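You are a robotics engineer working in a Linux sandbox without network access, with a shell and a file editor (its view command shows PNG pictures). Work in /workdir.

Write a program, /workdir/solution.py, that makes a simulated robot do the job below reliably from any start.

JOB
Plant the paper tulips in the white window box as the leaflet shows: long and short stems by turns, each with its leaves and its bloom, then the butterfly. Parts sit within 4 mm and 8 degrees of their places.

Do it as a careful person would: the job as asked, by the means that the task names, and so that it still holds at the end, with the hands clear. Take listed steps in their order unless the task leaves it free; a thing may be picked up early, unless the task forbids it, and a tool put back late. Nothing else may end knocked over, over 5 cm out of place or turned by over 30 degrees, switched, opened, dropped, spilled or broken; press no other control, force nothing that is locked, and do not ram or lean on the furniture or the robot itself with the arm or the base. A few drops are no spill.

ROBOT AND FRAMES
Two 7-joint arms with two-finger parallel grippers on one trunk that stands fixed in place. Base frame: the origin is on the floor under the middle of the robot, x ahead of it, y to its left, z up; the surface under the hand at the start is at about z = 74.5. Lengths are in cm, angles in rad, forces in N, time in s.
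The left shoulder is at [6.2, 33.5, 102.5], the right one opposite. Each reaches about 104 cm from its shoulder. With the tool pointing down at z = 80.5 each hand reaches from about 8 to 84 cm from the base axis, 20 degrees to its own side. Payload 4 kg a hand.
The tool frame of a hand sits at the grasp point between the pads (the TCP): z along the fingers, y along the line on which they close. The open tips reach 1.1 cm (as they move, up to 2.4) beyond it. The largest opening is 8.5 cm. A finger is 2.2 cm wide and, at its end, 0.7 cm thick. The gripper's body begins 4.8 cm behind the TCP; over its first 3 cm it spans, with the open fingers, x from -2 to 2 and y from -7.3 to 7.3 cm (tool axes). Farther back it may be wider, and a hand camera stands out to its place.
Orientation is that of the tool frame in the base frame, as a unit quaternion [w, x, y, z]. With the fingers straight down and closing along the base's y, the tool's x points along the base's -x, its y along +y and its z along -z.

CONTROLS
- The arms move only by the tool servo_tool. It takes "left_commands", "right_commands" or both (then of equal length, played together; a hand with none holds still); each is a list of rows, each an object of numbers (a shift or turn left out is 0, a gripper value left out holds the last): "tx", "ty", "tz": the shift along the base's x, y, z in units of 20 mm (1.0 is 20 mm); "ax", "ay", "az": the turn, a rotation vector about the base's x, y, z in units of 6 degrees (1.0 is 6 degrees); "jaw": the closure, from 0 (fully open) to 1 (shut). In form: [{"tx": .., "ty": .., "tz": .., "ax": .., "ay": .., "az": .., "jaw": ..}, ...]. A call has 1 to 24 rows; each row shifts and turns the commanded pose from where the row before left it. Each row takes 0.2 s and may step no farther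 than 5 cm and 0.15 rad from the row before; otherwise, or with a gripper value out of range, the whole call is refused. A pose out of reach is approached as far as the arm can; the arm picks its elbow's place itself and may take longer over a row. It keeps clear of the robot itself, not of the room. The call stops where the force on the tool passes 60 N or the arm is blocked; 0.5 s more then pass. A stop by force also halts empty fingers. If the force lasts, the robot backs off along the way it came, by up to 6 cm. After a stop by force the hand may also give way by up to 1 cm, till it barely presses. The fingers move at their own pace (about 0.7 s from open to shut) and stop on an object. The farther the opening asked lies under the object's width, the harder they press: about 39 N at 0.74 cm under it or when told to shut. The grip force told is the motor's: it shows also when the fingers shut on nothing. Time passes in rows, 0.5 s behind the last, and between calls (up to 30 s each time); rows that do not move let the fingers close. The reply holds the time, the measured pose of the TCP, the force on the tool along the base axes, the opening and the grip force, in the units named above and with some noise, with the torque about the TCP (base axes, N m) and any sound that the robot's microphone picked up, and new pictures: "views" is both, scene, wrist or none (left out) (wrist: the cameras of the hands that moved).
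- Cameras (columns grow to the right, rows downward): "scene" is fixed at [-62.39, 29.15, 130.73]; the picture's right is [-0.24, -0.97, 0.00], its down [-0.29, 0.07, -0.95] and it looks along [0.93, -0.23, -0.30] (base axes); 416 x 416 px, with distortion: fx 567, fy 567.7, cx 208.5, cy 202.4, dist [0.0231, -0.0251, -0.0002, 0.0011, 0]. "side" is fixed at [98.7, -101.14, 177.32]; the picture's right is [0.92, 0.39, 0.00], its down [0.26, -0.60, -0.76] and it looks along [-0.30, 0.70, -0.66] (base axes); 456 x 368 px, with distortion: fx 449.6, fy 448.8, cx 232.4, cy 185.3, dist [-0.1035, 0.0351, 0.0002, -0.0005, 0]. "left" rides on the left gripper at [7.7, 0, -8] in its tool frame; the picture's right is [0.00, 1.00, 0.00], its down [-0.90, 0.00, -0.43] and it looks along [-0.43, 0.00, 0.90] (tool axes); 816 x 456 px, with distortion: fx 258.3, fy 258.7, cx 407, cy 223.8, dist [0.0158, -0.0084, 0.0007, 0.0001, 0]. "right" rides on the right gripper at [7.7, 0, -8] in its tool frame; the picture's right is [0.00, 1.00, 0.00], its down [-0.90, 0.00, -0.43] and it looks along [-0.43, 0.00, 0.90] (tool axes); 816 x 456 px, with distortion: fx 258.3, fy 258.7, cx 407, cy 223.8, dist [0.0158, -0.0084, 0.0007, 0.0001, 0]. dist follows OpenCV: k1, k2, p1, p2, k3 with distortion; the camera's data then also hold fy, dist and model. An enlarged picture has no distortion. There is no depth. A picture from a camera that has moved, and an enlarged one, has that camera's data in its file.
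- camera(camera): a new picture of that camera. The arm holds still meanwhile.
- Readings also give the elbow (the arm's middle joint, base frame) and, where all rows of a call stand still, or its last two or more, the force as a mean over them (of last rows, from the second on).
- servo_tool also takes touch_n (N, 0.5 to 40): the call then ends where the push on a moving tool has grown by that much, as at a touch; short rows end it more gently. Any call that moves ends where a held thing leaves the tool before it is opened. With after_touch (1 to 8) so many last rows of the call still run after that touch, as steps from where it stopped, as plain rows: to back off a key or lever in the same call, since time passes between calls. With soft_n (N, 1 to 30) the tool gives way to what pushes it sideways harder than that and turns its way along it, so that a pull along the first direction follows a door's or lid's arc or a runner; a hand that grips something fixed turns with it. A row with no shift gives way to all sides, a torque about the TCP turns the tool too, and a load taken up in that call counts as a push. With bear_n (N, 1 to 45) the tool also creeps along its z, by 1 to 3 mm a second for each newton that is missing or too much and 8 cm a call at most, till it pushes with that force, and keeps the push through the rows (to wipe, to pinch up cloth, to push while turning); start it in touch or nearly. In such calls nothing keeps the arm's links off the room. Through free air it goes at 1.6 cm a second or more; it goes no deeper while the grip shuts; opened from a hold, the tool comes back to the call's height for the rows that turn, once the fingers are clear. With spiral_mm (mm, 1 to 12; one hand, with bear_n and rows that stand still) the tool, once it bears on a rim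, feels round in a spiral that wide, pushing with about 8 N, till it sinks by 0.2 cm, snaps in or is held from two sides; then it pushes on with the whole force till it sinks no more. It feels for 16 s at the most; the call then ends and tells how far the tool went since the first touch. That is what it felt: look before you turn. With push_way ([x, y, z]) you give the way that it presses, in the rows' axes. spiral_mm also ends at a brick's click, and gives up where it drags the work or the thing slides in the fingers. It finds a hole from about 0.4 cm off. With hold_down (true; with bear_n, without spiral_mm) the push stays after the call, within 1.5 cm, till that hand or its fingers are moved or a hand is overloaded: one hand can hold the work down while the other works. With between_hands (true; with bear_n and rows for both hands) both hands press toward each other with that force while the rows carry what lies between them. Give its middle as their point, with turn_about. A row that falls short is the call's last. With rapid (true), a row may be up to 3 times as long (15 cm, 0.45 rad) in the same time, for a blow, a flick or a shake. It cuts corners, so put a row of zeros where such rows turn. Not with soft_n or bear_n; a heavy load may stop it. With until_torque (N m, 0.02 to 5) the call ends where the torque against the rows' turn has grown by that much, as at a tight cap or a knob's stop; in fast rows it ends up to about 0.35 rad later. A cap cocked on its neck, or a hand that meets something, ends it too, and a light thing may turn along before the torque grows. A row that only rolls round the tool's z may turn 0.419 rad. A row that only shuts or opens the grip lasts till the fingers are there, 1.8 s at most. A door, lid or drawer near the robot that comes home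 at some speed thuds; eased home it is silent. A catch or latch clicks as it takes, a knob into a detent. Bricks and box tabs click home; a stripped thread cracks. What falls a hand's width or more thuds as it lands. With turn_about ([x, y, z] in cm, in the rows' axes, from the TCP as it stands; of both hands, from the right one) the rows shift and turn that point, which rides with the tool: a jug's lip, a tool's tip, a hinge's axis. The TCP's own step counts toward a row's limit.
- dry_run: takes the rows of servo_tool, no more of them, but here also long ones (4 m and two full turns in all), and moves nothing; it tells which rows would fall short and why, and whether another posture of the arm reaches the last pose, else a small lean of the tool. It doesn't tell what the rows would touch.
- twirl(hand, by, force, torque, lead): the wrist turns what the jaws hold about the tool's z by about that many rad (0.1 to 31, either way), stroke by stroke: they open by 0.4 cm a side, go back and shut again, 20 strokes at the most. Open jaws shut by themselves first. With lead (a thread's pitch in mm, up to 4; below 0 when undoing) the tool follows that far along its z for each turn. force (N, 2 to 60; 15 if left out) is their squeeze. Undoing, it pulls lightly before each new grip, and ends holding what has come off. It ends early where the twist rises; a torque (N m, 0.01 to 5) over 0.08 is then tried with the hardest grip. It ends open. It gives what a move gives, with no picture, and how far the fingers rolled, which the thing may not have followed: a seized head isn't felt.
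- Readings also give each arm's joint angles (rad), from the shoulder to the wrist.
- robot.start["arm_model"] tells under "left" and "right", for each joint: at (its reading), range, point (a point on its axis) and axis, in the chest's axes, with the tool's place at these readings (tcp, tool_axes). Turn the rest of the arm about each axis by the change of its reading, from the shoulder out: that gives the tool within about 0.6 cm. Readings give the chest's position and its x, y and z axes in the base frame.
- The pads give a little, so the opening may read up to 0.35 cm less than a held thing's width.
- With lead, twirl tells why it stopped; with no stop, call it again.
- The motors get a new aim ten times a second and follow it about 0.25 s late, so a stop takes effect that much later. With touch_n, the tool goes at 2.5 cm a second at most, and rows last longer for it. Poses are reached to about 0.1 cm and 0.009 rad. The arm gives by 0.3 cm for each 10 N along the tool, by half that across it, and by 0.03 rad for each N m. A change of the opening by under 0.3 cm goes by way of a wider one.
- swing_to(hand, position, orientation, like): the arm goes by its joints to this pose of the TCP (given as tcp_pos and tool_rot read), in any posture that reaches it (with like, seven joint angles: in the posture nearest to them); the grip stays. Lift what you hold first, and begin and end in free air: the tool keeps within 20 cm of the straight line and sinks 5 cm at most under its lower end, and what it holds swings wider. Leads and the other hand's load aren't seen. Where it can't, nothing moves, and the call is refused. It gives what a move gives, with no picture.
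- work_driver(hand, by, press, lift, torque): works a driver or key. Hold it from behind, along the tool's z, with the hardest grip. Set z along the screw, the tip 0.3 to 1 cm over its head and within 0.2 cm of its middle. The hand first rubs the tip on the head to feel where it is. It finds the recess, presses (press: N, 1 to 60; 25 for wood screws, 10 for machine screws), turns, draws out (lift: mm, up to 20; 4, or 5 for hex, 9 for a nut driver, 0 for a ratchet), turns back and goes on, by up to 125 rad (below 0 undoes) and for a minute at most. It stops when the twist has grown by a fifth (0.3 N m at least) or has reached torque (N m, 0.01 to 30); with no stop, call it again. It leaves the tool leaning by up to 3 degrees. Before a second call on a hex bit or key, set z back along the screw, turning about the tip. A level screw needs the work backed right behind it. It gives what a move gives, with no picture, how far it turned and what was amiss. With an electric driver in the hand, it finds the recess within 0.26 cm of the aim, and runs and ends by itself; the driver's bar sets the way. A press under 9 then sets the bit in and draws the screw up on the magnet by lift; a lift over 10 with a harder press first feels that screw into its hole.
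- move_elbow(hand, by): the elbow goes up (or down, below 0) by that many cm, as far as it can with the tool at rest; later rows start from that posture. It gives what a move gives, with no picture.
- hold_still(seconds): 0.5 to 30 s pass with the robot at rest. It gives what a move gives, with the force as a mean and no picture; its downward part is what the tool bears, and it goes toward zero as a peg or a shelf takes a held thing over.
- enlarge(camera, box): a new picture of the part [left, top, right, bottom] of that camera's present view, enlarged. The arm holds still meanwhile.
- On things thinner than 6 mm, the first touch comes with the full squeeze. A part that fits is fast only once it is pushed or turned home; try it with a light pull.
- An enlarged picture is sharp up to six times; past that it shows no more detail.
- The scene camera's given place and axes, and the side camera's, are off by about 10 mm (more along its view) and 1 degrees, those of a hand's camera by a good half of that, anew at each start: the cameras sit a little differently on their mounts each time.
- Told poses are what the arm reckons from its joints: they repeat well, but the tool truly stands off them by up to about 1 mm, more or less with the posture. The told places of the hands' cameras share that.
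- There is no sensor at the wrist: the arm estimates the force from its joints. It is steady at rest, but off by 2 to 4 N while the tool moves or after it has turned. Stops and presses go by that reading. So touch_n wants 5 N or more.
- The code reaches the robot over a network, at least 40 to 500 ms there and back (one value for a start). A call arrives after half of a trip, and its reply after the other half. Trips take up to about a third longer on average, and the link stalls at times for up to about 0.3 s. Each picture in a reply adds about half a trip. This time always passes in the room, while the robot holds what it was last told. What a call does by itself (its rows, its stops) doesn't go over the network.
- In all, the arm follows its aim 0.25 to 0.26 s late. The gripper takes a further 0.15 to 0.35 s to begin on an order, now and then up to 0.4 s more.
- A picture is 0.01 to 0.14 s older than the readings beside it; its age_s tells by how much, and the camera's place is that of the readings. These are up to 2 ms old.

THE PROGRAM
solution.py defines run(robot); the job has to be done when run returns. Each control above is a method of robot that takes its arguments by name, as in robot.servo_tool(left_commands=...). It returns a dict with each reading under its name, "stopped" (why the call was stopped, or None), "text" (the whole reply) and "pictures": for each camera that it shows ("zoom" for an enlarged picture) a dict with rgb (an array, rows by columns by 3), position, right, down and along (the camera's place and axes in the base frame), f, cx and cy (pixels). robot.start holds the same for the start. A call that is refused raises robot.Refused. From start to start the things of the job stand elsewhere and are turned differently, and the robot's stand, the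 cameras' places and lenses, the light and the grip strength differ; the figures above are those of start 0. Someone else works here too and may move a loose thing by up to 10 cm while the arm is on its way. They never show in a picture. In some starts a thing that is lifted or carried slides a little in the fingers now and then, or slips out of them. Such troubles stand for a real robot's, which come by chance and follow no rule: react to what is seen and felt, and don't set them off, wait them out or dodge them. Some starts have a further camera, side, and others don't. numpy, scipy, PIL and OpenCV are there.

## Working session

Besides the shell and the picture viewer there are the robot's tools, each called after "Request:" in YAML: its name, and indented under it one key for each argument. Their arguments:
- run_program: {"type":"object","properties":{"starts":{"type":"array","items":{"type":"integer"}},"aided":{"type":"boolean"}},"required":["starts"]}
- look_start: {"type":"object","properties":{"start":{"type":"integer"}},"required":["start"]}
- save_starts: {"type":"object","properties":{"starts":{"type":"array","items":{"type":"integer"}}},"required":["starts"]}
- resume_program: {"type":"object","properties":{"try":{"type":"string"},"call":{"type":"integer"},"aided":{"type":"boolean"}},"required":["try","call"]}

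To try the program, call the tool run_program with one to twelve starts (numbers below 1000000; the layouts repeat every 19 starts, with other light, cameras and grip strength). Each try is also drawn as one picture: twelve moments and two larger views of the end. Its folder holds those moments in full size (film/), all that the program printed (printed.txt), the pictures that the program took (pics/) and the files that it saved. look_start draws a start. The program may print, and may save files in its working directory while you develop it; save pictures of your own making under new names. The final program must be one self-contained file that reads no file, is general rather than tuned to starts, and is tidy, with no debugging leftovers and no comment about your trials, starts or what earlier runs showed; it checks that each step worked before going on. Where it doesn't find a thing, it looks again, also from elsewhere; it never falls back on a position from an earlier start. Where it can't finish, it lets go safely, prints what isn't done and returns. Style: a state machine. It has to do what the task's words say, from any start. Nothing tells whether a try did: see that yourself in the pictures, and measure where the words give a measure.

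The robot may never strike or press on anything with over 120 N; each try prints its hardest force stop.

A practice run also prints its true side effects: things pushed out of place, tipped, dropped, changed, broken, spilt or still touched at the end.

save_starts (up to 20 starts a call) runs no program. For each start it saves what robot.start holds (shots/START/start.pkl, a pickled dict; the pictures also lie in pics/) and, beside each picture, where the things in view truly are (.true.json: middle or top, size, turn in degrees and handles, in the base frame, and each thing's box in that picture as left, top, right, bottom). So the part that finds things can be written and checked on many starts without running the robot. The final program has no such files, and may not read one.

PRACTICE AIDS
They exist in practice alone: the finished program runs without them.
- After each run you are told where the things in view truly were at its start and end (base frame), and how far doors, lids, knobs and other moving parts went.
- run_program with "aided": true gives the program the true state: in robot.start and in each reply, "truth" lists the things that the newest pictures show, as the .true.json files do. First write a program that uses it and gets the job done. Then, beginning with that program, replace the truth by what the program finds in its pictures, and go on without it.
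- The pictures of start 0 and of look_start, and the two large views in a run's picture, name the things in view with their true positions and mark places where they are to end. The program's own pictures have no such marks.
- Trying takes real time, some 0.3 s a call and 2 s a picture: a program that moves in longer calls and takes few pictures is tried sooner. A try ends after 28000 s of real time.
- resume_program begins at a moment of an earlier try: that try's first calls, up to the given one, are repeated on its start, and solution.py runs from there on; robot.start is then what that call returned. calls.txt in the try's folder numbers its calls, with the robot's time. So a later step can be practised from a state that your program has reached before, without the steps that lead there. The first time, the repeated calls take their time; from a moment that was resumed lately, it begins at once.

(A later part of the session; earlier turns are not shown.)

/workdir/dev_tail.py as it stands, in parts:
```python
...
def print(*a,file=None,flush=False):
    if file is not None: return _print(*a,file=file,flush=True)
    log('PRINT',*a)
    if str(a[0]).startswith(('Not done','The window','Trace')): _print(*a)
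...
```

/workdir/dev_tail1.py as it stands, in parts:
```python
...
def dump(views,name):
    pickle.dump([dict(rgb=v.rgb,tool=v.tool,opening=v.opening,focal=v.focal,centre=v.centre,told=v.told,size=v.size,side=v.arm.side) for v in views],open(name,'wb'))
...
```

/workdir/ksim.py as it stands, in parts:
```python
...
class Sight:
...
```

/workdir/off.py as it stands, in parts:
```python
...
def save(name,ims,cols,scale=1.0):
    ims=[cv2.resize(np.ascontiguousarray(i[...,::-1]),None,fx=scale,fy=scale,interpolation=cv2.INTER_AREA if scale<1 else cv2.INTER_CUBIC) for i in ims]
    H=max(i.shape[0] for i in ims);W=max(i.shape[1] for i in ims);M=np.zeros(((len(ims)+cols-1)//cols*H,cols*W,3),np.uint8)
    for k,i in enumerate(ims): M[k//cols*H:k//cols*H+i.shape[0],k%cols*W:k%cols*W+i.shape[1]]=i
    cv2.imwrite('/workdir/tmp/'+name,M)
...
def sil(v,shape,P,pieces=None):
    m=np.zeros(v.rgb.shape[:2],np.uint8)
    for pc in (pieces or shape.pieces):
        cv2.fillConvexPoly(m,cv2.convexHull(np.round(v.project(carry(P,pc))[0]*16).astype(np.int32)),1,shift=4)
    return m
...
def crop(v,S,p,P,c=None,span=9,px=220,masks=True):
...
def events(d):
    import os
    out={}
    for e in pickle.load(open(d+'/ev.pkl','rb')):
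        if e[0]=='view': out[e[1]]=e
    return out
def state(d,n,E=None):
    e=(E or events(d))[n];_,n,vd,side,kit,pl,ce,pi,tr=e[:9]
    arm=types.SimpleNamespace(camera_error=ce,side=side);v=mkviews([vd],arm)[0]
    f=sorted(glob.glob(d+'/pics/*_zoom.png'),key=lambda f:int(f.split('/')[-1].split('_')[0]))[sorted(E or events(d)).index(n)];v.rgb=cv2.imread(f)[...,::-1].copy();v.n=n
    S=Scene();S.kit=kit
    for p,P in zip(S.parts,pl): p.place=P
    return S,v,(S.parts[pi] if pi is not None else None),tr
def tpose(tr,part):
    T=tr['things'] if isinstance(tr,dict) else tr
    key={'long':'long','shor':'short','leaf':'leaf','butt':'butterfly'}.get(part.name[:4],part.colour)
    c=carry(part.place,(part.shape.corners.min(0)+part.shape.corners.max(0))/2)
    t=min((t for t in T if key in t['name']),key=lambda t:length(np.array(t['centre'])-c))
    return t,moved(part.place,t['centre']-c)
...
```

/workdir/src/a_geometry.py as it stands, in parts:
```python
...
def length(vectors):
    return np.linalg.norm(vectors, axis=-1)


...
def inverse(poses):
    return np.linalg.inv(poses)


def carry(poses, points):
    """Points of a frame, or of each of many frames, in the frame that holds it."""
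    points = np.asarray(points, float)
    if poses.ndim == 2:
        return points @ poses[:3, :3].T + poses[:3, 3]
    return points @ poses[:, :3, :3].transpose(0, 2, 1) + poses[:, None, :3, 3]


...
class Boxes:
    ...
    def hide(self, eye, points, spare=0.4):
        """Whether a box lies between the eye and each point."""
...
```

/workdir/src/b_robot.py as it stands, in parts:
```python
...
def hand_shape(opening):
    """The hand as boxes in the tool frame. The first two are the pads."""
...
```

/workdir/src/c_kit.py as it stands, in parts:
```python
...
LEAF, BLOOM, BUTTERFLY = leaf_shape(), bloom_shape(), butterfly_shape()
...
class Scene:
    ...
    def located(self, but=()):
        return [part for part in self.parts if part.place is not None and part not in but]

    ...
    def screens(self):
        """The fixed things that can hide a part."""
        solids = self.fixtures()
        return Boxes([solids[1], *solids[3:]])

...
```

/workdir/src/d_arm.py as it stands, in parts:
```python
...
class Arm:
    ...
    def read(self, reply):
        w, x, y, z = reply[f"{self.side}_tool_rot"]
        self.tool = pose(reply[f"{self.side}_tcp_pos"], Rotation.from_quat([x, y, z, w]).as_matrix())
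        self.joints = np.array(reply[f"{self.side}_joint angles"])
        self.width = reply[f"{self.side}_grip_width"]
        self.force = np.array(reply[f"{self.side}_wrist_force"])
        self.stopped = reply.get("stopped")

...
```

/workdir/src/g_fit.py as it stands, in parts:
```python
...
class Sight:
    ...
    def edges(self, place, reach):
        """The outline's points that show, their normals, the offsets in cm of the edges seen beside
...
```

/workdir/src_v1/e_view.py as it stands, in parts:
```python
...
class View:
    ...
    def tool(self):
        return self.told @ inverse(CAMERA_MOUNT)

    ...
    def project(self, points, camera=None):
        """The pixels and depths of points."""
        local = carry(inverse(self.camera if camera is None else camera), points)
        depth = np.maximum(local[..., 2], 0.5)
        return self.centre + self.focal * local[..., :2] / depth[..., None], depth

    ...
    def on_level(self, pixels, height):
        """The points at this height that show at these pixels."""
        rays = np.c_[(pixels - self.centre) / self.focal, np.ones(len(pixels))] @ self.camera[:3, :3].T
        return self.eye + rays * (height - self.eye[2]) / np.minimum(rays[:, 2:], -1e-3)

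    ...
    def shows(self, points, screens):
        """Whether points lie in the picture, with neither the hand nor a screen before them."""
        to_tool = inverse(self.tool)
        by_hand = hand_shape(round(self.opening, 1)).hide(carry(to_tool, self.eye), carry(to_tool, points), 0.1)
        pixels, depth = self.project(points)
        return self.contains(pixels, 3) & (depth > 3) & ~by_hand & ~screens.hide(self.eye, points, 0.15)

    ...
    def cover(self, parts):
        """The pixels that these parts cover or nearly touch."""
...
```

View /workdir/runs/014_start0/film.png

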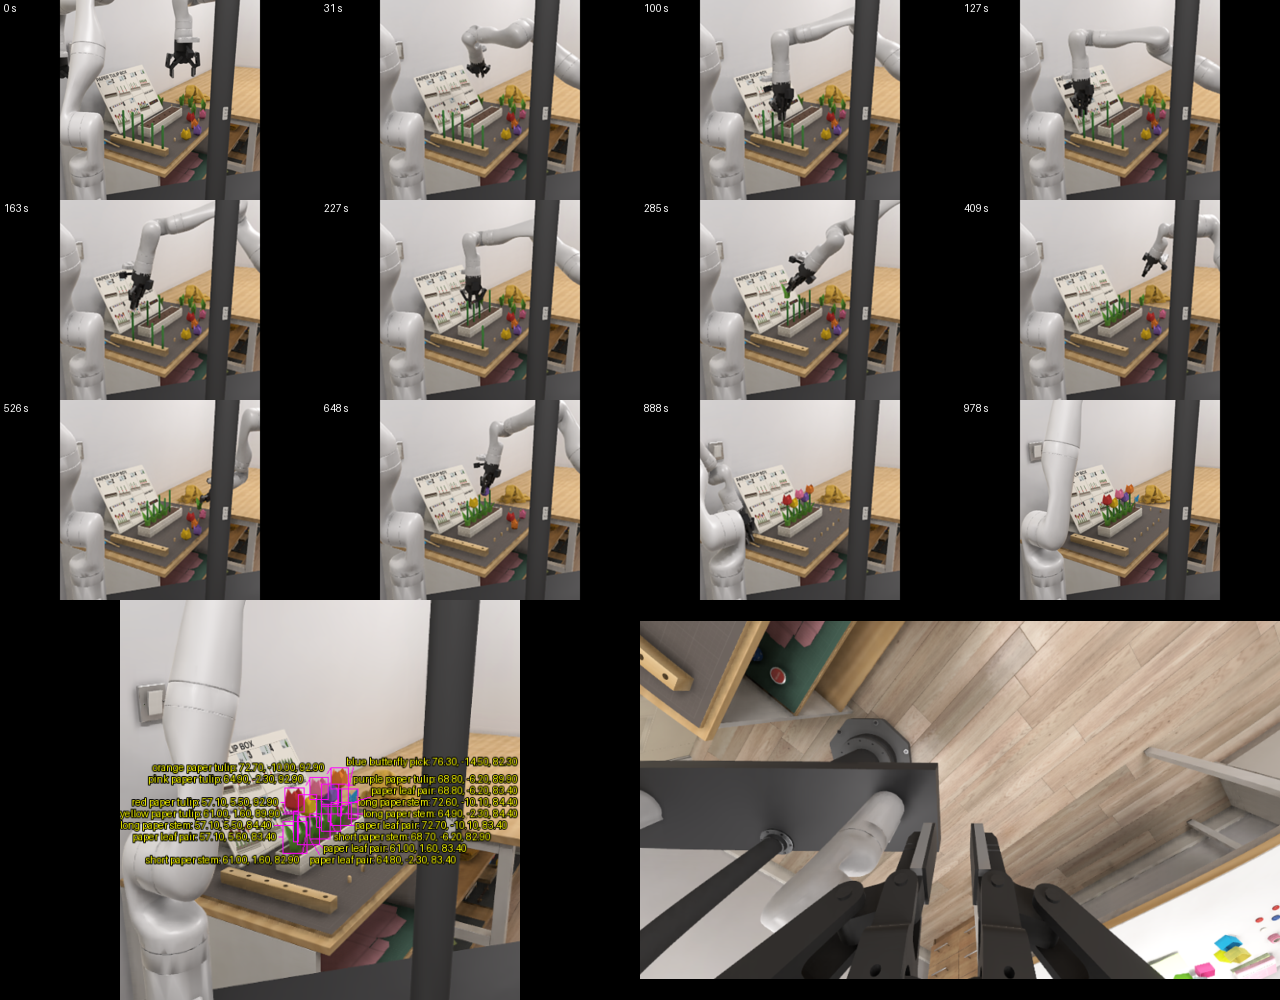

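```bash
cd /workdir; grep -v "^   held\|^   stop\| aim \| grasp width\| push_home" runs/014_start4/log.txt | cut -c1-210 | head -150
```

```text
5 81s survey missing [] kit [60.58  1.99 75.42] -45.04 cam [ 0.34  0.19 -0.37] [-0.39 -0.12  0.34] cpu 66
34 81s choose long stem [-14.   -1.5   8.1] cost 0.1 right w 1.0 tilt 0 az 169 cpu 3
35 114s verify grasp err [-0.08  0.03  0.03] tilt 0.3/0 yaw -44/-45.0 
53 147s release 1 [array([0.05, 0.52])] err [-0.04  0.04  0.02] tilt 0.5/0 yaw -44/-46.0 
56 147s choose long stem [-14.    3.5   8.1] cost 0.3 right w 1.0 tilt 15 az 92 
57 150s verify choose err [-0.03  0.06  0.03] tilt 0.2/0 yaw -57/-45.0 
58 150s choose -> inspect [('short stem', array([-14. , -16.5,   6.5]))] 
58 160s inspect missing [] 
65 160s choose long stem [-14.    3.5   8.1] cost 0.3 right w 1.0 tilt 14 az 93 
66 166s verify choose err [-0.05  0.07  0.  ] tilt 0.0/0 yaw -58/-45.0 
67 166s choose -> inspect [('short stem', array([-14. , -16.5,   6.5]))] 
67 178s inspect missing [] 
74 178s choose long stem [-14.    3.5   8. ] cost 0.3 right w 1.0 tilt 14 az 92 
75 183s verify choose err [-0.04  0.06  0.02] tilt 0.1/0 yaw -56/-45.0 
76 183s choose -> inspect [('short stem', array([-14. , -16.5,   6.5]))] 
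76 194s inspect missing [] 
83 194s choose long stem [-14.    3.5   8.1] cost 0.3 right w 1.0 tilt 14 az 94 
84 200s verify choose err [-0.04  0.06  0.  ] tilt 0.1/0 yaw -59/-45.0 
85 200s choose -> inspect [('short stem', array([-14. , -16.5,   6.5]))] 
85 215s inspect missing [] 
94 215s choose long stem [-14.    3.5   8. ] cost 0.3 right w 1.0 tilt 14 az 90 
95 221s verify choose err [-0.04  0.06  0.01] tilt 0.0/0 yaw -61/-45.0 
96 221s choose -> inspect [('short stem', array([-14. , -16.5,   6.5]))] 
96 232s inspect missing [] 
103 232s choose long stem [-14.    3.5   8. ] cost 0.3 right w 1.0 tilt 14 az 89 
104 238s verify choose err [-0.03  0.07  0.02] tilt 0.2/0 yaw -63/-45.0 
105 238s choose -> inspect [('short stem', array([-14. , -16.5,   6.5]))] 
105 256s inspect missing [] 
115 256s choose long stem [-14.    3.5   8.1] cost 0.3 right w 1.0 tilt 14 az 87 
116 262s verify choose err [-0.05  0.07  0.01] tilt 0.1/0 yaw -57/-45.0 
117 262s choose -> inspect [('short stem', array([-14. , -16.5,   6.5]))] 
117 272s inspect missing [] 
124 272s choose long stem [-14.    3.5   8.1] cost 0.3 right w 1.0 tilt 14 az 93 
125 278s verify choose err [-0.03  0.06  0.01] tilt 0.1/0 yaw -60/-45.0 
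126 278s choose -> inspect [('short stem', array([-14. , -16.5,   6.5]))] 
126 293s inspect missing [] 
135 293s choose long stem [-14.    3.5   8. ] cost 0.3 right w 1.0 tilt 14 az 90 
136 298s verify choose err [-0.04  0.06  0.01] tilt 0.1/0 yaw -59/-45.0 
137 298s choose -> inspect [('short stem', array([-14. , -16.5,   6.5]))] 
137 309s inspect missing [] 
144 309s choose long stem [-14.    3.5   8. ] cost 0.3 right w 1.0 tilt 14 az 91 
145 315s verify choose err [-0.04  0.06 -0.  ] tilt 0.1/0 yaw -64/-45.0 
146 315s choose -> inspect [('short stem', array([-14. , -16.5,   6.5]))] 
146 330s inspect missing [] 
155 330s choose long stem [-14.    3.5   8. ] cost 0.3 right w 1.0 tilt 14 az 85 
156 336s verify choose err [-0.04  0.06  0.01] tilt 0.1/0 yaw -64/-45.0 
157 336s choose -> inspect [('short stem', array([-14. , -16.5,   6.5]))] 
157 347s inspect missing [] 
164 347s choose long stem [-14.    3.5   8. ] cost 0.3 right w 1.0 tilt 14 az 86 
165 353s verify choose err [-0.04  0.06  0.01] tilt 0.1/0 yaw -62/-45.0 
166 353s choose -> inspect [('short stem', array([-14. , -16.5,   6.5]))] 
166 368s inspect missing [] 
175 368s choose long stem [-14.    3.5   8. ] cost 0.3 right w 1.0 tilt 14 az 88 
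176 374s verify choose err [-0.04  0.06 -0.  ] tilt 0.1/0 yaw -64/-45.0 
177 374s choose -> inspect [('short stem', array([-14. , -16.5,   6.5]))] 
177 388s inspect missing [] 
186 388s choose long stem [-14.    3.5   8. ] cost 0.3 right w 1.0 tilt 14 az 86 
187 395s verify choose err [-0.03  0.06  0.01] tilt 0.1/0 yaw -67/-45.0 
188 395s choose -> inspect [('short stem', array([-14. , -16.5,   6.5]))] 
188 406s inspect missing [] 
195 406s choose long stem [-14.   -6.5   8.1] cost 0.3 right w 1.0 tilt 14 az 82 
196 412s verify grasp err [-0.01  0.07  0.04] tilt 0.2/0 yaw -40/-45.0 
211 444s release 1 [array([0.02, 0.23])] err [-0.09  0.01  0.02] tilt 0.2/0 yaw -44/-50.0 
214 444s choose short stem [-14.  -11.5   6.5] cost 0.1 right w 1.0 tilt 0 az 148 
215 448s verify grasp err [-0.06  0.05  0.07] tilt 0.3/0 yaw -40/-45.0 
229 480s release 1 [array([0.05, 0.39])] err [-0.04  0.05  0.02] tilt 0.4/0 yaw -44/-50.0 
232 480s choose short stem [-14.  -16.5   6.5] cost 0.4 right w 1.0 tilt 14 az 57 
233 485s verify grasp err [-0.1   0.01  0.02] tilt 0.0/0 yaw -46/-45.0 
243 506s insert try_again left [ 0.13 -0.07  4.33] f [ 1.1 -0.7 -2.2] 
PRINT the short stem did not go home
253 525s release 1 [array([0.04, 0.33])] err [-0.06  0.08  0.02] tilt 0.3/0 yaw -45/-44.0 
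256 525s choose -> inspect [('yellow bloom', array([ -1.2, -20.9,   2.5]))] 
256 547s inspect missing [] 
265 547s choose leaf pair [48.9 -5.2  2.8] cost 0.4 right w 2.55 tilt 41 az 52 
266 554s verify grasp err [-0.05 -0.01  0.07] tilt 0.2/0 yaw -83/97.0 
287 594s release 1 [array([0.13, 1.12])] err [-0.08  0.05  0.12] tilt 0.8/0 yaw -44/135.0 
290 594s choose leaf pair [ 32.4 -13.    2.9] cost 0.6 right w 2.55 tilt 55 az 93 
291 599s verify grasp err [-0.07  0.03  0.08] tilt 0.1/0 yaw -42/138.0 
307 633s release 1 [array([0.05, 0.51])] err [0.03 0.12 0.03] tilt 0.5/0 yaw -45/135.0 
310 633s choose leaf pair [ 50.1 -14.5   1.8] cost 0.8 right w 2.55 tilt 30 az 1 
311 638s verify grasp err [-0.11  0.1   0.04] tilt 0.1/0 yaw 47/47.0 
327 672s release 1 [array([0.06, 0.45])] err [-0.01  0.09 -0.02] tilt 0.4/0 yaw 135/135.0 
330 672s choose -> inspect [('orange bloom', array([ 12.2, -19.9,   2.4]))] 
330 699s inspect missing [] 
340 699s choose leaf pair [37.4  6.7  2.8] cost 7.0 right w 0.7 tilt 48 az 92 cpu 20
341 723s verify grasp err [-0.05  0.02  0.05] tilt 0.2/0 yaw -153/27.0 
354 749s release 1 [] err [-0.    0.11  0.03] tilt 0.1/0 yaw 162/-18.0 
357 749s choose leaf pair [ 34.  -12.6   2.8] cost 0.8 right w 2.55 tilt 54 az 117 
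358 755s verify grasp err [ 0.01  0.12 -0.01] tilt 0.1/0 yaw 162/-18.0 
383 807s release 0 [array([0.15, 0.36])] err [ 3.74 -3.89  0.  ] tilt 0.3/0 yaw 135/135.0 
386 807s choose -> inspect [('leaf pair', array([22. , -0.1,  7.3]))] 
386 822s inspect missing [] 
393 822s choose leaf pair [18.3 -6.2  1. ] cost 9.6 right w 0.7 tilt 25 az 156 cpu 21
395 852s verify grasp err [-0.07 -0.05  0.04] tilt 85.8/85 yaw -101/89.0 
409 881s release 1 [] err [0.   0.07 0.  ] tilt 0.1/0 yaw 3/-177.0 
412 881s choose leaf pair [ 33.8 -12.2   2.8] cost 1.2 right w 2.55 tilt 15 az 138 
413 887s verify grasp err [-0.09  0.09  0.09] tilt 0.1/0 yaw 4/-177.0 
430 923s release 1 [array([0.27, 3.4 ])] err [-0.15 -0.   -0.12] tilt 3.4/0 yaw -45/135.0 
433 923s choose -> inspect [('short stem', array([16.5, -0. ,  7.5]))] 
433 937s inspect missing [] 
440 937s choose yellow bloom [ -1.2 -20.9   2.4] cost 0.5 right w 3.55 tilt 30 az -1 
441 941s verify grasp err [-0.09  0.04  0.05] tilt 0.1/0 yaw -47/43.0 
461 975s release 1 [array([0.11, 2.43])] err [-0.06 -0.02  0.06] tilt 2.4/0 yaw -45/45.0 
464 975s choose purple bloom [  5.3 -11.3   2.5] cost 0.7 right w 3.55 tilt 44 az 119 
466 984s verify grasp err [-0.08  0.03  0.04] tilt 0.1/0 yaw -105/75.0 
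482 1014s release 1 [array([0.2 , 1.41])] err [0.   0.   0.09] tilt 1.4/1 yaw -135/45.0 
485 1014s choose red bloom [15.4 -9.4  2.4] cost 0.6 right w 3.55 tilt 44 az 41 
486 1017s verify grasp err [0.01 0.05 0.  ] tilt 0.1/0 yaw -96/83.0 
506 1051s release 1 [array([0.11, 2.55])] err [-0.11  0.03  0.12] tilt 2.4/0 yaw -136/45.0 
509 1051s choose -> inspect [('long stem', array([-14. ,   3.5,   8. ]))] 
509 1071s inspect missing [] 
519 1071s choose orange bloom [ 12.2 -19.9   2.4] cost 0.7 right w 3.55 tilt 30 az 57 
520 1075s verify grasp err [-0.02  0.03  0.02] tilt 0.0/0 yaw 101/12.0 
536 1107s release 1 [array([0.42, 1.95])] err [ 0.14  0.37 -0.1 ] tilt 1.2/2 yaw 43/-45.0 
539 1107s choose -> inspect [('yellow bloom', array([ 5.5,  0.1, 14.5]))] 
539 1118s inspect missing [] 
546 1118s choose -> inspect [('orange bloom', array([21.9,  0.4, 17.3]))] 
546 1132s inspect missing [] 
553 1132s choose butterfly [-12.   15.2   0.7] cost 11.1 right w 0.8 tilt 38 az 30 cpu 15
557 1160s verify grasp err [-0.06 -0.06  0.08] tilt 86.1/87 yaw 56/-124.0 
   sound 563 ['heard: thud']
562 1173s lift SETBACK the butterfly did not come up freely
PRINT lift: the butterfly did not come up freely
566 1178s choose -> inspect [('butterfly', array([-12. ,  15.2,  10.9]))] 
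566 1189s inspect missing [] cpu 4
573 1189s choose butterfly [-13.7  14.1   0.8] cost 16.3 left w 0.8 tilt 19 az 31 cpu 19
590 1257s verify choose err [-0.08  0.02  0.14] tilt 89.9/90 yaw -107/73.0 
591 1257s choose -> inspect [('long stem', array([-14. ,   3.5,   8. ])), ('leaf pair', array([ 5.5, -0. ,  7.3])), ('leaf pair', array([16.5,  0. ,  7.2])), ('leaf pair', array([-0.1, -0. ,  7.4])), ('leaf pai
591 1285s inspect missing [] 
600 1285s choose SETBACK no way to fetch a butterfly
PRINT choose: no way to fetch a butterfly
600 1285s choose -> finish [] 
PRINT Not done: long stem at hole 3, leaf pair at hole 3, pink bloom at hole 3, butterfly at hole 6
```

```bash
cd /workdir; awk '/^519/,/^539/' runs/014_start4/log.txt | cut -c1-200; awk '/^553/,/^573/' runs/014_start4/log.txt | cut -c1-200;  awk '/^233/,/^256/' runs/014_start4/log.txt | cut -c1-200; echo ======; grep -v "^   held\|^   stop\| aim \| grasp width\| push_home\|verify grasp" runs/014_start14/log.txt | cut -c1-190 | head -90
```

```text
519 1071s choose orange bloom [ 12.2 -19.9   2.4] cost 0.7 right w 3.55 tilt 30 az 57 
520 1075s verify grasp err [-0.02  0.03  0.02] tilt 0.0/0 yaw 101/12.0 
521 1082s grasp width 3.56 
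   held 528 65/2 1.00 foot [ 0.03 -0.02 -0.01] rot [-0.1  0.  -0.2] err [0.01 0.03 0.09] tilt 0.3/1 yaw 102/12.0
528 1091s bring aim goal tilt 30 az 0 
   held 531 58/1 1.00 foot [-0.01  0.08 -0.01] rot [-0.3 -0.1 -0.2] err [-0.07  0.01  0.11] tilt 0.4/1 yaw 45/-45.0
529 1092s aim mouth [0.26 0.41 1.99] 
   stop 536 the force on the tool changed by as much [ 75.52 -12.94  94.02] [-0.1  0.7 -0.4]
533 1102s push_home release left [-0.01 -0.    0.06] f [-0.1  0.7 -0.4] 
536 1107s release 1 [array([0.42, 1.95])] err [ 0.14  0.37 -0.1 ] tilt 1.2/2 yaw 43/-45.0 
539 1107s choose -> inspect [('yellow bloom', array([ 5.5,  0.1, 14.5]))] 
553 1132s choose butterfly [-12.   15.2   0.7] cost 11.1 right w 0.8 tilt 38 az 30 cpu 15
557 1160s verify grasp err [-0.06 -0.06  0.08] tilt 86.1/87 yaw 56/-124.0 
558 1168s grasp width 0.81 
   stop 563 the held thing left the tool; the comman [62.28 20.86 88.9 ] [ 2.2 -1.2 -1.9]
   sound 563 ['heard: thud']
562 1173s lift SETBACK the butterfly did not come up freely
PRINT lift: the butterfly did not come up freely
566 1178s choose -> inspect [('butterfly', array([-12. ,  15.2,  10.9]))] 
566 1189s inspect missing [] cpu 4
573 1189s choose butterfly [-13.7  14.1   0.8] cost 16.3 left w 0.8 tilt 19 az 31 cpu 19
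233 485s verify grasp err [-0.1   0.01  0.02] tilt 0.0/0 yaw -46/-45.0 
234 491s grasp width 0.99 
   held 240 46/3 1.00 foot [ 0.14 -0.03  0.58] rot [-0.4  2.4 -0.1] err [-0.12  0.06 -0.52] tilt 2.4/0 yaw -46/-45.0
240 498s bring aim goal tilt 15 az 60 
   held 243 35/2 0.80 foot [ 0.05 -0.06  0.02] rot [ 0.   0.2 -0. ] err [-0.09 -0.04  0.01] tilt 0.2/0 yaw -45/-44.0
241 499s aim mouth [ 0.12 -0.02  3.5 ] 
   stop 245 the force on the tool changed by as much [72.03 -9.78 92.3 ] [-0.3 -0.6  0. ]
243 506s insert try_again left [ 0.13 -0.07  4.33] f [ 1.1 -0.7 -2.2] 
PRINT the short stem did not go home
   held 249 37/1 0.83 foot [-0.03 -0.03 -0.01] rot [ 0.1 -0.1  0. ] err [-0.07  0.03  0.07] tilt 0.1/0 yaw -45/-44.0
247 509s aim mouth [ 0.11 -0.02  3.5 ] 
   stop 253 the force on the tool changed by as much [72.   -9.83 89.08] [-0.5 -0.4  0.9]
251 520s push_home release left [ 0.09 -0.05  0.01] f [-0.5 -0.4  0.9] 
253 525s release 1 [array([0.04, 0.33])] err [-0.06  0.08  0.02] tilt 0.3/0 yaw -45/-44.0 
256 525s choose -> inspect [('yellow bloom', array([ -1.2, -20.9,   2.5]))] 
======
5 84s survey missing [] kit [44.23 -1.42 75.42] -89.96 cam [ 0.31 -0.17 -0.58] [-0.14 -0.05 -0.82] cpu 66
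38 84s choose long stem [-14.    3.5   8. ] cost 0.1 right w 1.0 tilt 0 az -165 cpu 4
58 150s release 1 [array([0.05, 0.13])] err [0.   0.12 0.02] tilt 0.1/0 yaw -91/-93.0 
61 150s choose long stem [-14.   -1.5   8. ] cost 0.1 right w 1.0 tilt 0 az -18 
77 184s release 1 [array([0.03, 0.27])] err [0.   0.08 0.02] tilt 0.3/0 yaw -88/-105.0 
80 184s choose long stem [-14.   -6.5   8. ] cost 0.1 right w 1.0 tilt 0 az -33 
96 218s release 1 [array([0.07, 0.36])] err [-0.02  0.01  0.03] tilt 0.4/0 yaw -90/-88.0 
99 218s choose short stem [-14.  -16.5   6.5] cost 0.2 right w 1.0 tilt 0 az -143 
115 251s release 1 [array([0.04, 0.14])] err [-0.05  0.05  0.02] tilt 0.1/0 yaw -88/-95.0 
118 251s choose short stem [-14.  -11.5   6.5] cost 0.1 right w 1.0 tilt 0 az 21 
137 287s release 1 [array([0.02, 0.23])] err [0.02 0.09 0.02] tilt 0.2/0 yaw -91/-84.0 
140 287s choose leaf pair [47.4 -6.5  2.9] cost 0.7 right w 2.55 tilt 29 az -95 
161 329s release 1 [array([0.05, 2.8 ])] err [0.1  0.03 0.04] tilt 0.4/0 yaw -87/93.0 
164 329s choose leaf pair [37.1 -4.6  2.9] cost 0.8 right w 2.55 tilt 29 az -76 
185 370s release 1 [array([0.11, 1.91])] err [0.   0.09 0.09] tilt 0.7/0 yaw 92/-88.0 
188 370s choose leaf pair [ 13.9 -20.2   2.8] cost 1.0 right w 2.55 tilt 29 az -102 
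207 407s release 1 [array([0.1 , 0.87])] err [-0.16  0.08 -0.03] tilt 0.8/0 yaw -90/90.0 
210 407s choose leaf pair [47.5  3.5  2.8] cost 0.9 right w 2.55 tilt 29 az -16 
230 446s release 1 [array([0.04, 4.2 ])] err [0.01 0.04 0.03] tilt 0.5/0 yaw -86/95.0 
233 446s choose leaf pair [41.2 13.3  2.8] cost 0.9 right w 2.55 tilt 15 az -124 
251 483s release 1 [array([0.07, 1.11])] err [0.01 0.05 0.05] tilt 0.8/0 yaw -89/-89.0 
254 483s choose yellow bloom [ -9.3 -19.7   2.4] cost 0.7 right w 3.55 tilt 15 az -168 
272 518s release 1 [array([0.18, 0.98])] err [-0.03  0.13  0.19] tilt 0.9/0 yaw -90/90.0 
275 518s choose purple bloom [  1.4 -18.1   2.4] cost 0.6 right w 3.55 tilt 30 az -52 
293 551s release 1 [array([0.02, 0.54])] err [-0.06  0.1   0.03] tilt 0.5/0 yaw -90/-180.0 
296 551s choose red bloom [ 21.5 -19.9   2.4] cost 1.0 right w 3.55 tilt 30 az 8 
315 586s release 1 [array([0.05, 0.71])] err [0.03 0.13 0.04] tilt 0.4/0 yaw -91/180.0 
318 586s choose pink bloom [25.9 -8.6  2.4] cost 1.5 right w 3.55 tilt 45 az 34 
322 599s verify choose err [ 0.27 -3.65 -0.07] tilt 0.0/5 yaw 35/124.0 
323 599s choose -> inspect [('pink bloom', array([25.9, -8.6,  2.4]))] 
323 625s inspect missing [] 
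334 625s choose pink bloom [16.  -8.5  2.7] cost 13.7 right w 3.55 tilt 14 az 83 cpu 5
348 663s release 0 [] err [ 0.02  0.03 -0.02] tilt 87.2/87 yaw 93/-177.0 
351 663s choose -> inspect [('pink bloom', array([ 46. , -13.5,   1.7]))] 
351 702s inspect missing ['pink bloom'] cpu 3
364 702s choose -> hunt [] 
364 738s hunt missing ['pink bloom'] cpu 8
377 738s choose -> hunt [] 
377 782s hunt missing ['pink bloom'] cpu 9
391 782s choose -> hunt [] 
391 818s hunt missing ['pink bloom'] cpu 9
403 818s choose SETBACK no way to fetch a pink bloom
PRINT choose: no way to fetch a pink bloom
403 818s choose orange bloom [ 9.6 -9.5  2.4] cost 0.9 right w 3.55 tilt 44 az 12 
423 861s release 1 [array([0.04, 1.24])] err [-0.08  0.01  0.02] tilt 1.2/0 yaw 0/-1.0 
426 861s choose butterfly [ 3.4 -9.5  0.8] cost 10.3 right w 0.8 tilt 20 az -155 cpu 18
448 936s release 1 [array([ 0.56, 99.78])] err [-0.09  0.04 -0.02] tilt 0.2/1 yaw -10/166.0 
451 936s choose -> inspect [('butterfly', array([27.3,  0. ,  8. ]))] 
451 965s inspect missing [] 
461 965s choose butterfly [27.3  0.1  8. ] cost 1.6 right w 0.8 tilt 33 az 151 
477 1010s release 1 [array([0.03, 2.76])] err [ 0.07  0.07 -0.  ] tilt 0.5/1 yaw 87/-90.0 
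480 1010s choose -> finish [] 
PRINT Not done: pink bloom at hole 3
```

```bash
cd /workdir; cat > t27.py <<'E'
exec(open('off.py').read())
d='runs/014_start4';E=events(d)
ims=[]
for n in (58,557+1):
    n=max(k for k in E if k<=n)
    S,v,p,tr=state(d,n,E);im=v.rgb.copy()
    for q in S.located():
        si=Sight(v,q,q.place,S);pts,nn,o,b,sh=si.edges(q.place,.6)
        for a,oo,bb in zip(v.project(pts)[0],o,b): cv2.circle(im,tuple(np.round(a).astype(int).tolist()),1,(255,255,255) if abs(oo)<.25+1.5*bb else (255,0,0),-1)
    ims.append(im)
save('a.png',ims,1,1.3)
E
OMP_NUM_THREADS=1 python t27.py
```

```text
(no output)
```

View /workdir/tmp/a.png

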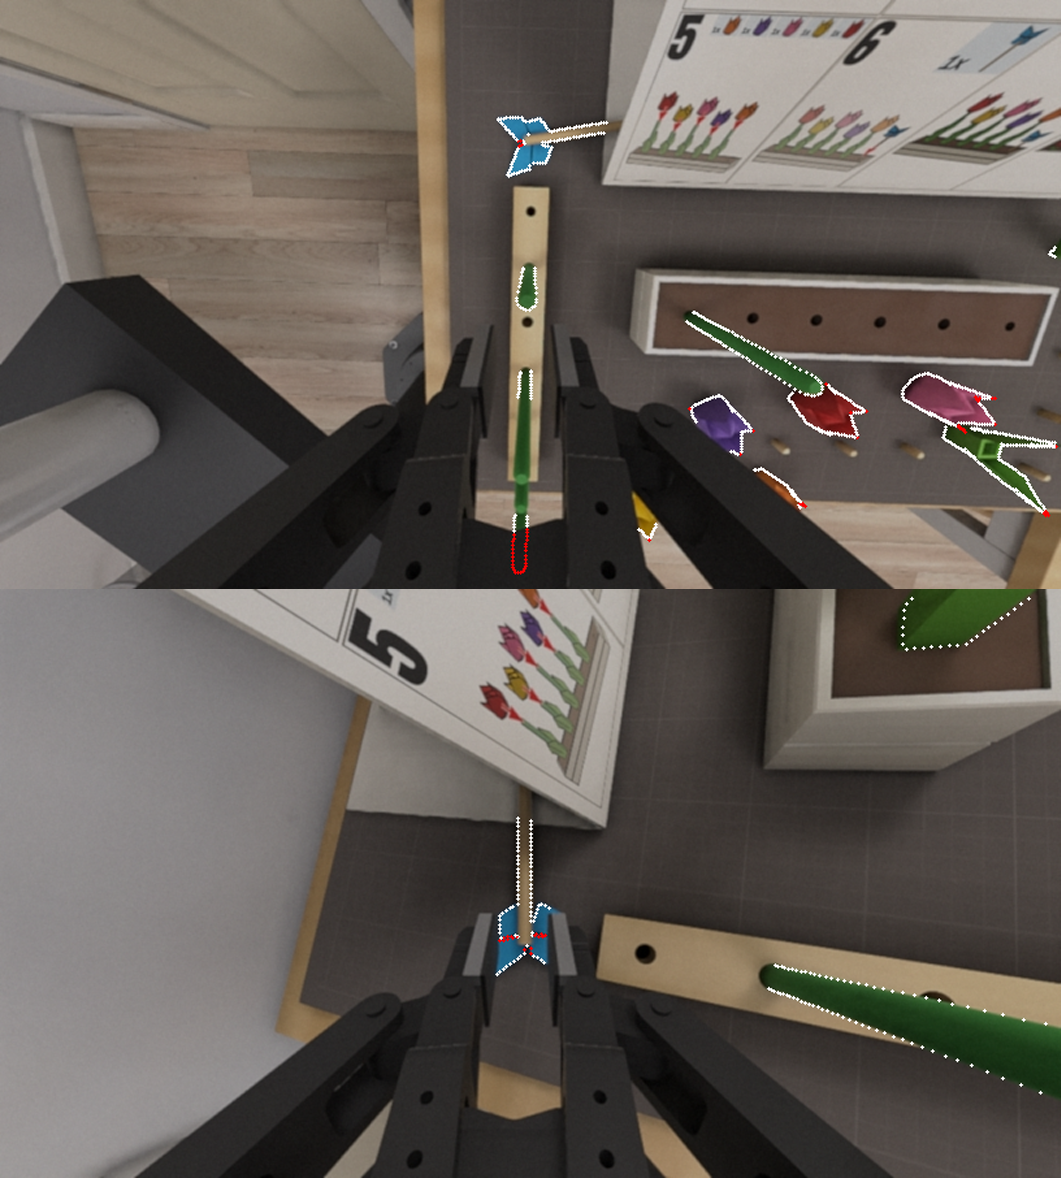

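```bash
cd /workdir; awk '/^318/,/^364/' runs/014_start14/log.txt | cut -c1-200; cat > t27.py <<'E'
exec(open('off.py').read())
d='runs/014_start14';E=events(d)
ims=[]
for n in sorted(E):
    if 323<=n<=378:
        S,v,p,tr=state(d,n,E);q=S.parts[12]
        t=[t for t in (tr['things'] if isinstance(tr,dict) else tr) if 'pink' in t['name']]
        if not t: continue
        S2=state(d,min(k for k in E if k>=335),E)[0]
        im=crop(v,S,q,S2.parts[12].place if n<340 else None,np.array(t[0]['centre']),span=5,px=160)
        if im is not None: cv2.putText(im,str(n),(2,150),0,.5,(255,255,0),1);ims.append(im)
print(S2.parts[12].place)
save('a.png',ims[:16],8)
E
OMP_NUM_THREADS=1 python t27.py
```

```text
318 586s choose pink bloom [25.9 -8.6  2.4] cost 1.5 right w 3.55 tilt 45 az 34 
322 599s verify choose err [ 0.27 -3.65 -0.07] tilt 0.0/5 yaw 35/124.0 
323 599s choose -> inspect [('pink bloom', array([25.9, -8.6,  2.4]))] 
323 625s inspect missing [] 
334 625s choose pink bloom [16.  -8.5  2.7] cost 13.7 right w 3.55 tilt 14 az 83 cpu 5
335 637s verify grasp err [ 0.06  0.06 -0.01] tilt 179.4/180 yaw -7/-96.0 
336 643s grasp width 3.44 
   held 342 54/10 0.93 foot [-0.03  0.21 -0.14] rot [ 0.9  0.6 -1.1] err [-0.04  0.17  0.07] tilt 178.2/178 yaw -6/-97.0
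342 654s bring aim stage [ 48.4 -13.4   2.5] up 0.05 tilt 77 az -178 
   held 346 34/33 1.00 foot [0. 0. 0.] rot [0. 0. 0.] err [-0.05  0.02  0.06] tilt 87.2/87 yaw 93/-177.0
348 663s release 0 [] err [ 0.02  0.03 -0.02] tilt 87.2/87 yaw 93/-177.0 
351 663s choose -> inspect [('pink bloom', array([ 46. , -13.5,   1.7]))] 
351 702s inspect missing ['pink bloom'] cpu 3
364 702s choose -> hunt [] 
[[  0.99  -0.11  -0.01  35.79]
 [ -0.11  -0.99   0.   -17.4 ]
 [ -0.01  -0.    -1.    80.52]
 [  0.     0.     0.     1.  ]]
```

View /workdir/tmp/a.png

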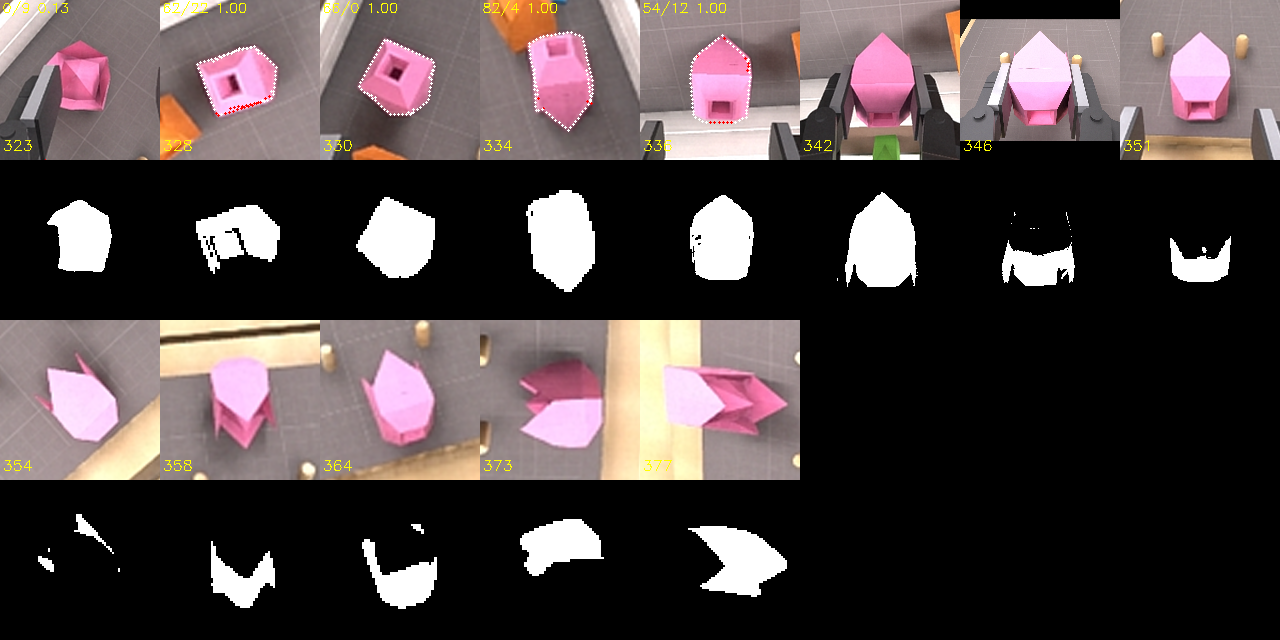

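```bash
cd /workdir; cat > t27.py <<'E'
exec(open('off.py').read())
ims=[]
for d,n in (('runs/014_start4',58),('runs/014_start14',351)):
    E=events(d);S,v,p,tr=state(d,n,E);im=v.rgb.copy()
    im=(255*(im/255.)**.5).astype(np.uint8)
    px=np.indices(im.shape[:2])[::-1].reshape(2,-1).T[::1]
    rays=np.c_[(px-v.centre)/v.focal,np.ones(len(px))]*40
    cam=inverse(v.tool)@v.camera
    h=np.concatenate([hand_shape(round(v.opening,1)).hide(cam[:3,3],carry(cam,r),.1) for r in np.array_split(rays,20)]).reshape(im.shape[:2])
    e=h^ndimage.binary_erosion(h);im[e]=(255,0,0);print(v.opening)
    ims.append(im[200:,150:670])
save('a.png',ims,1,2)
E
OMP_NUM_THREADS=1 python t27.py
cat > t28.py <<'E'
exec(open('off.py').read())
# pixel samples of each colour's inside, and of the background
out={}
for d in sorted(glob.glob('runs/01[34]_*')):
    E=events(d);rng=np.random.default_rng(0)
    for n in sorted(E)[::3]:
        S,v,p,tr=state(d,n,E)
        if S.kit is None or not tr or not S.located(): continue
        T=tr['things'] if isinstance(tr,dict) else tr
        hsv=v.rgb
        for q in S.located():
            if q is p and n>0 and length(q.middle-v.tool[:3,3])<9 and False: continue
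            try: t,P=tpose(tr,q)
            except ValueError: continue
            if length((P-q.place)[:3,3])>.3 or v.project(q.middle)[1]<6: continue
            m=cv2.erode(sil(v,q.shape,q.place,q.shape.pieces[1:] if q.shape is BUTTERFLY else None),np.ones((5,5),np.uint8))>0
            m&=~v.cover(o for o in S.located(but=[q]))
            px=np.argwhere(m)[:,::-1]
            if len(px)<10: continue
            px=px[rng.permutation(len(px))[:150]]
            pts=carry(v.camera,np.c_[(px-v.centre)/v.focal,np.ones(len(px))]*v.project(q.middle)[1])
            ok=v.shows(pts,S.screens())&v.shows(pts+.7,S.screens())&v.shows(pts-.7,S.screens());px=px[ok]
            if len(px)>8: out.setdefault((d,q.colour),[]).append(v.read(cv2.GaussianBlur(v.rgb,(0,0),.5),px))
        px=rng.integers(0,v.size,(1500,2));px=px[~v.read(ndimage.binary_dilation(v.cover(S.located()),iterations=4),px)]
        g=carry(inverse(S.kit),v.on_level(px.astype(float),S.kit[2,3]));px=px[(g[:,0]>-30)&(g[:,0]<56)&(g[:,1]>-28)&(g[:,1]<9)]
        out.setdefault((d,'back'),[]).append(v.read(cv2.GaussianBlur(v.rgb,(0,0),.5),px))
pickle.dump({k:np.vstack(x) for k,x in out.items()},open('tmp/col.pkl','wb'))
E
OMP_NUM_THREADS=1 timeout 560 python t28.py; ls -la tmp/col.pkl
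```

```text
2.16
4.83
-rw-r--r-- 1 agent agent 2545070 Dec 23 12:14 tmp/col.pkl
```

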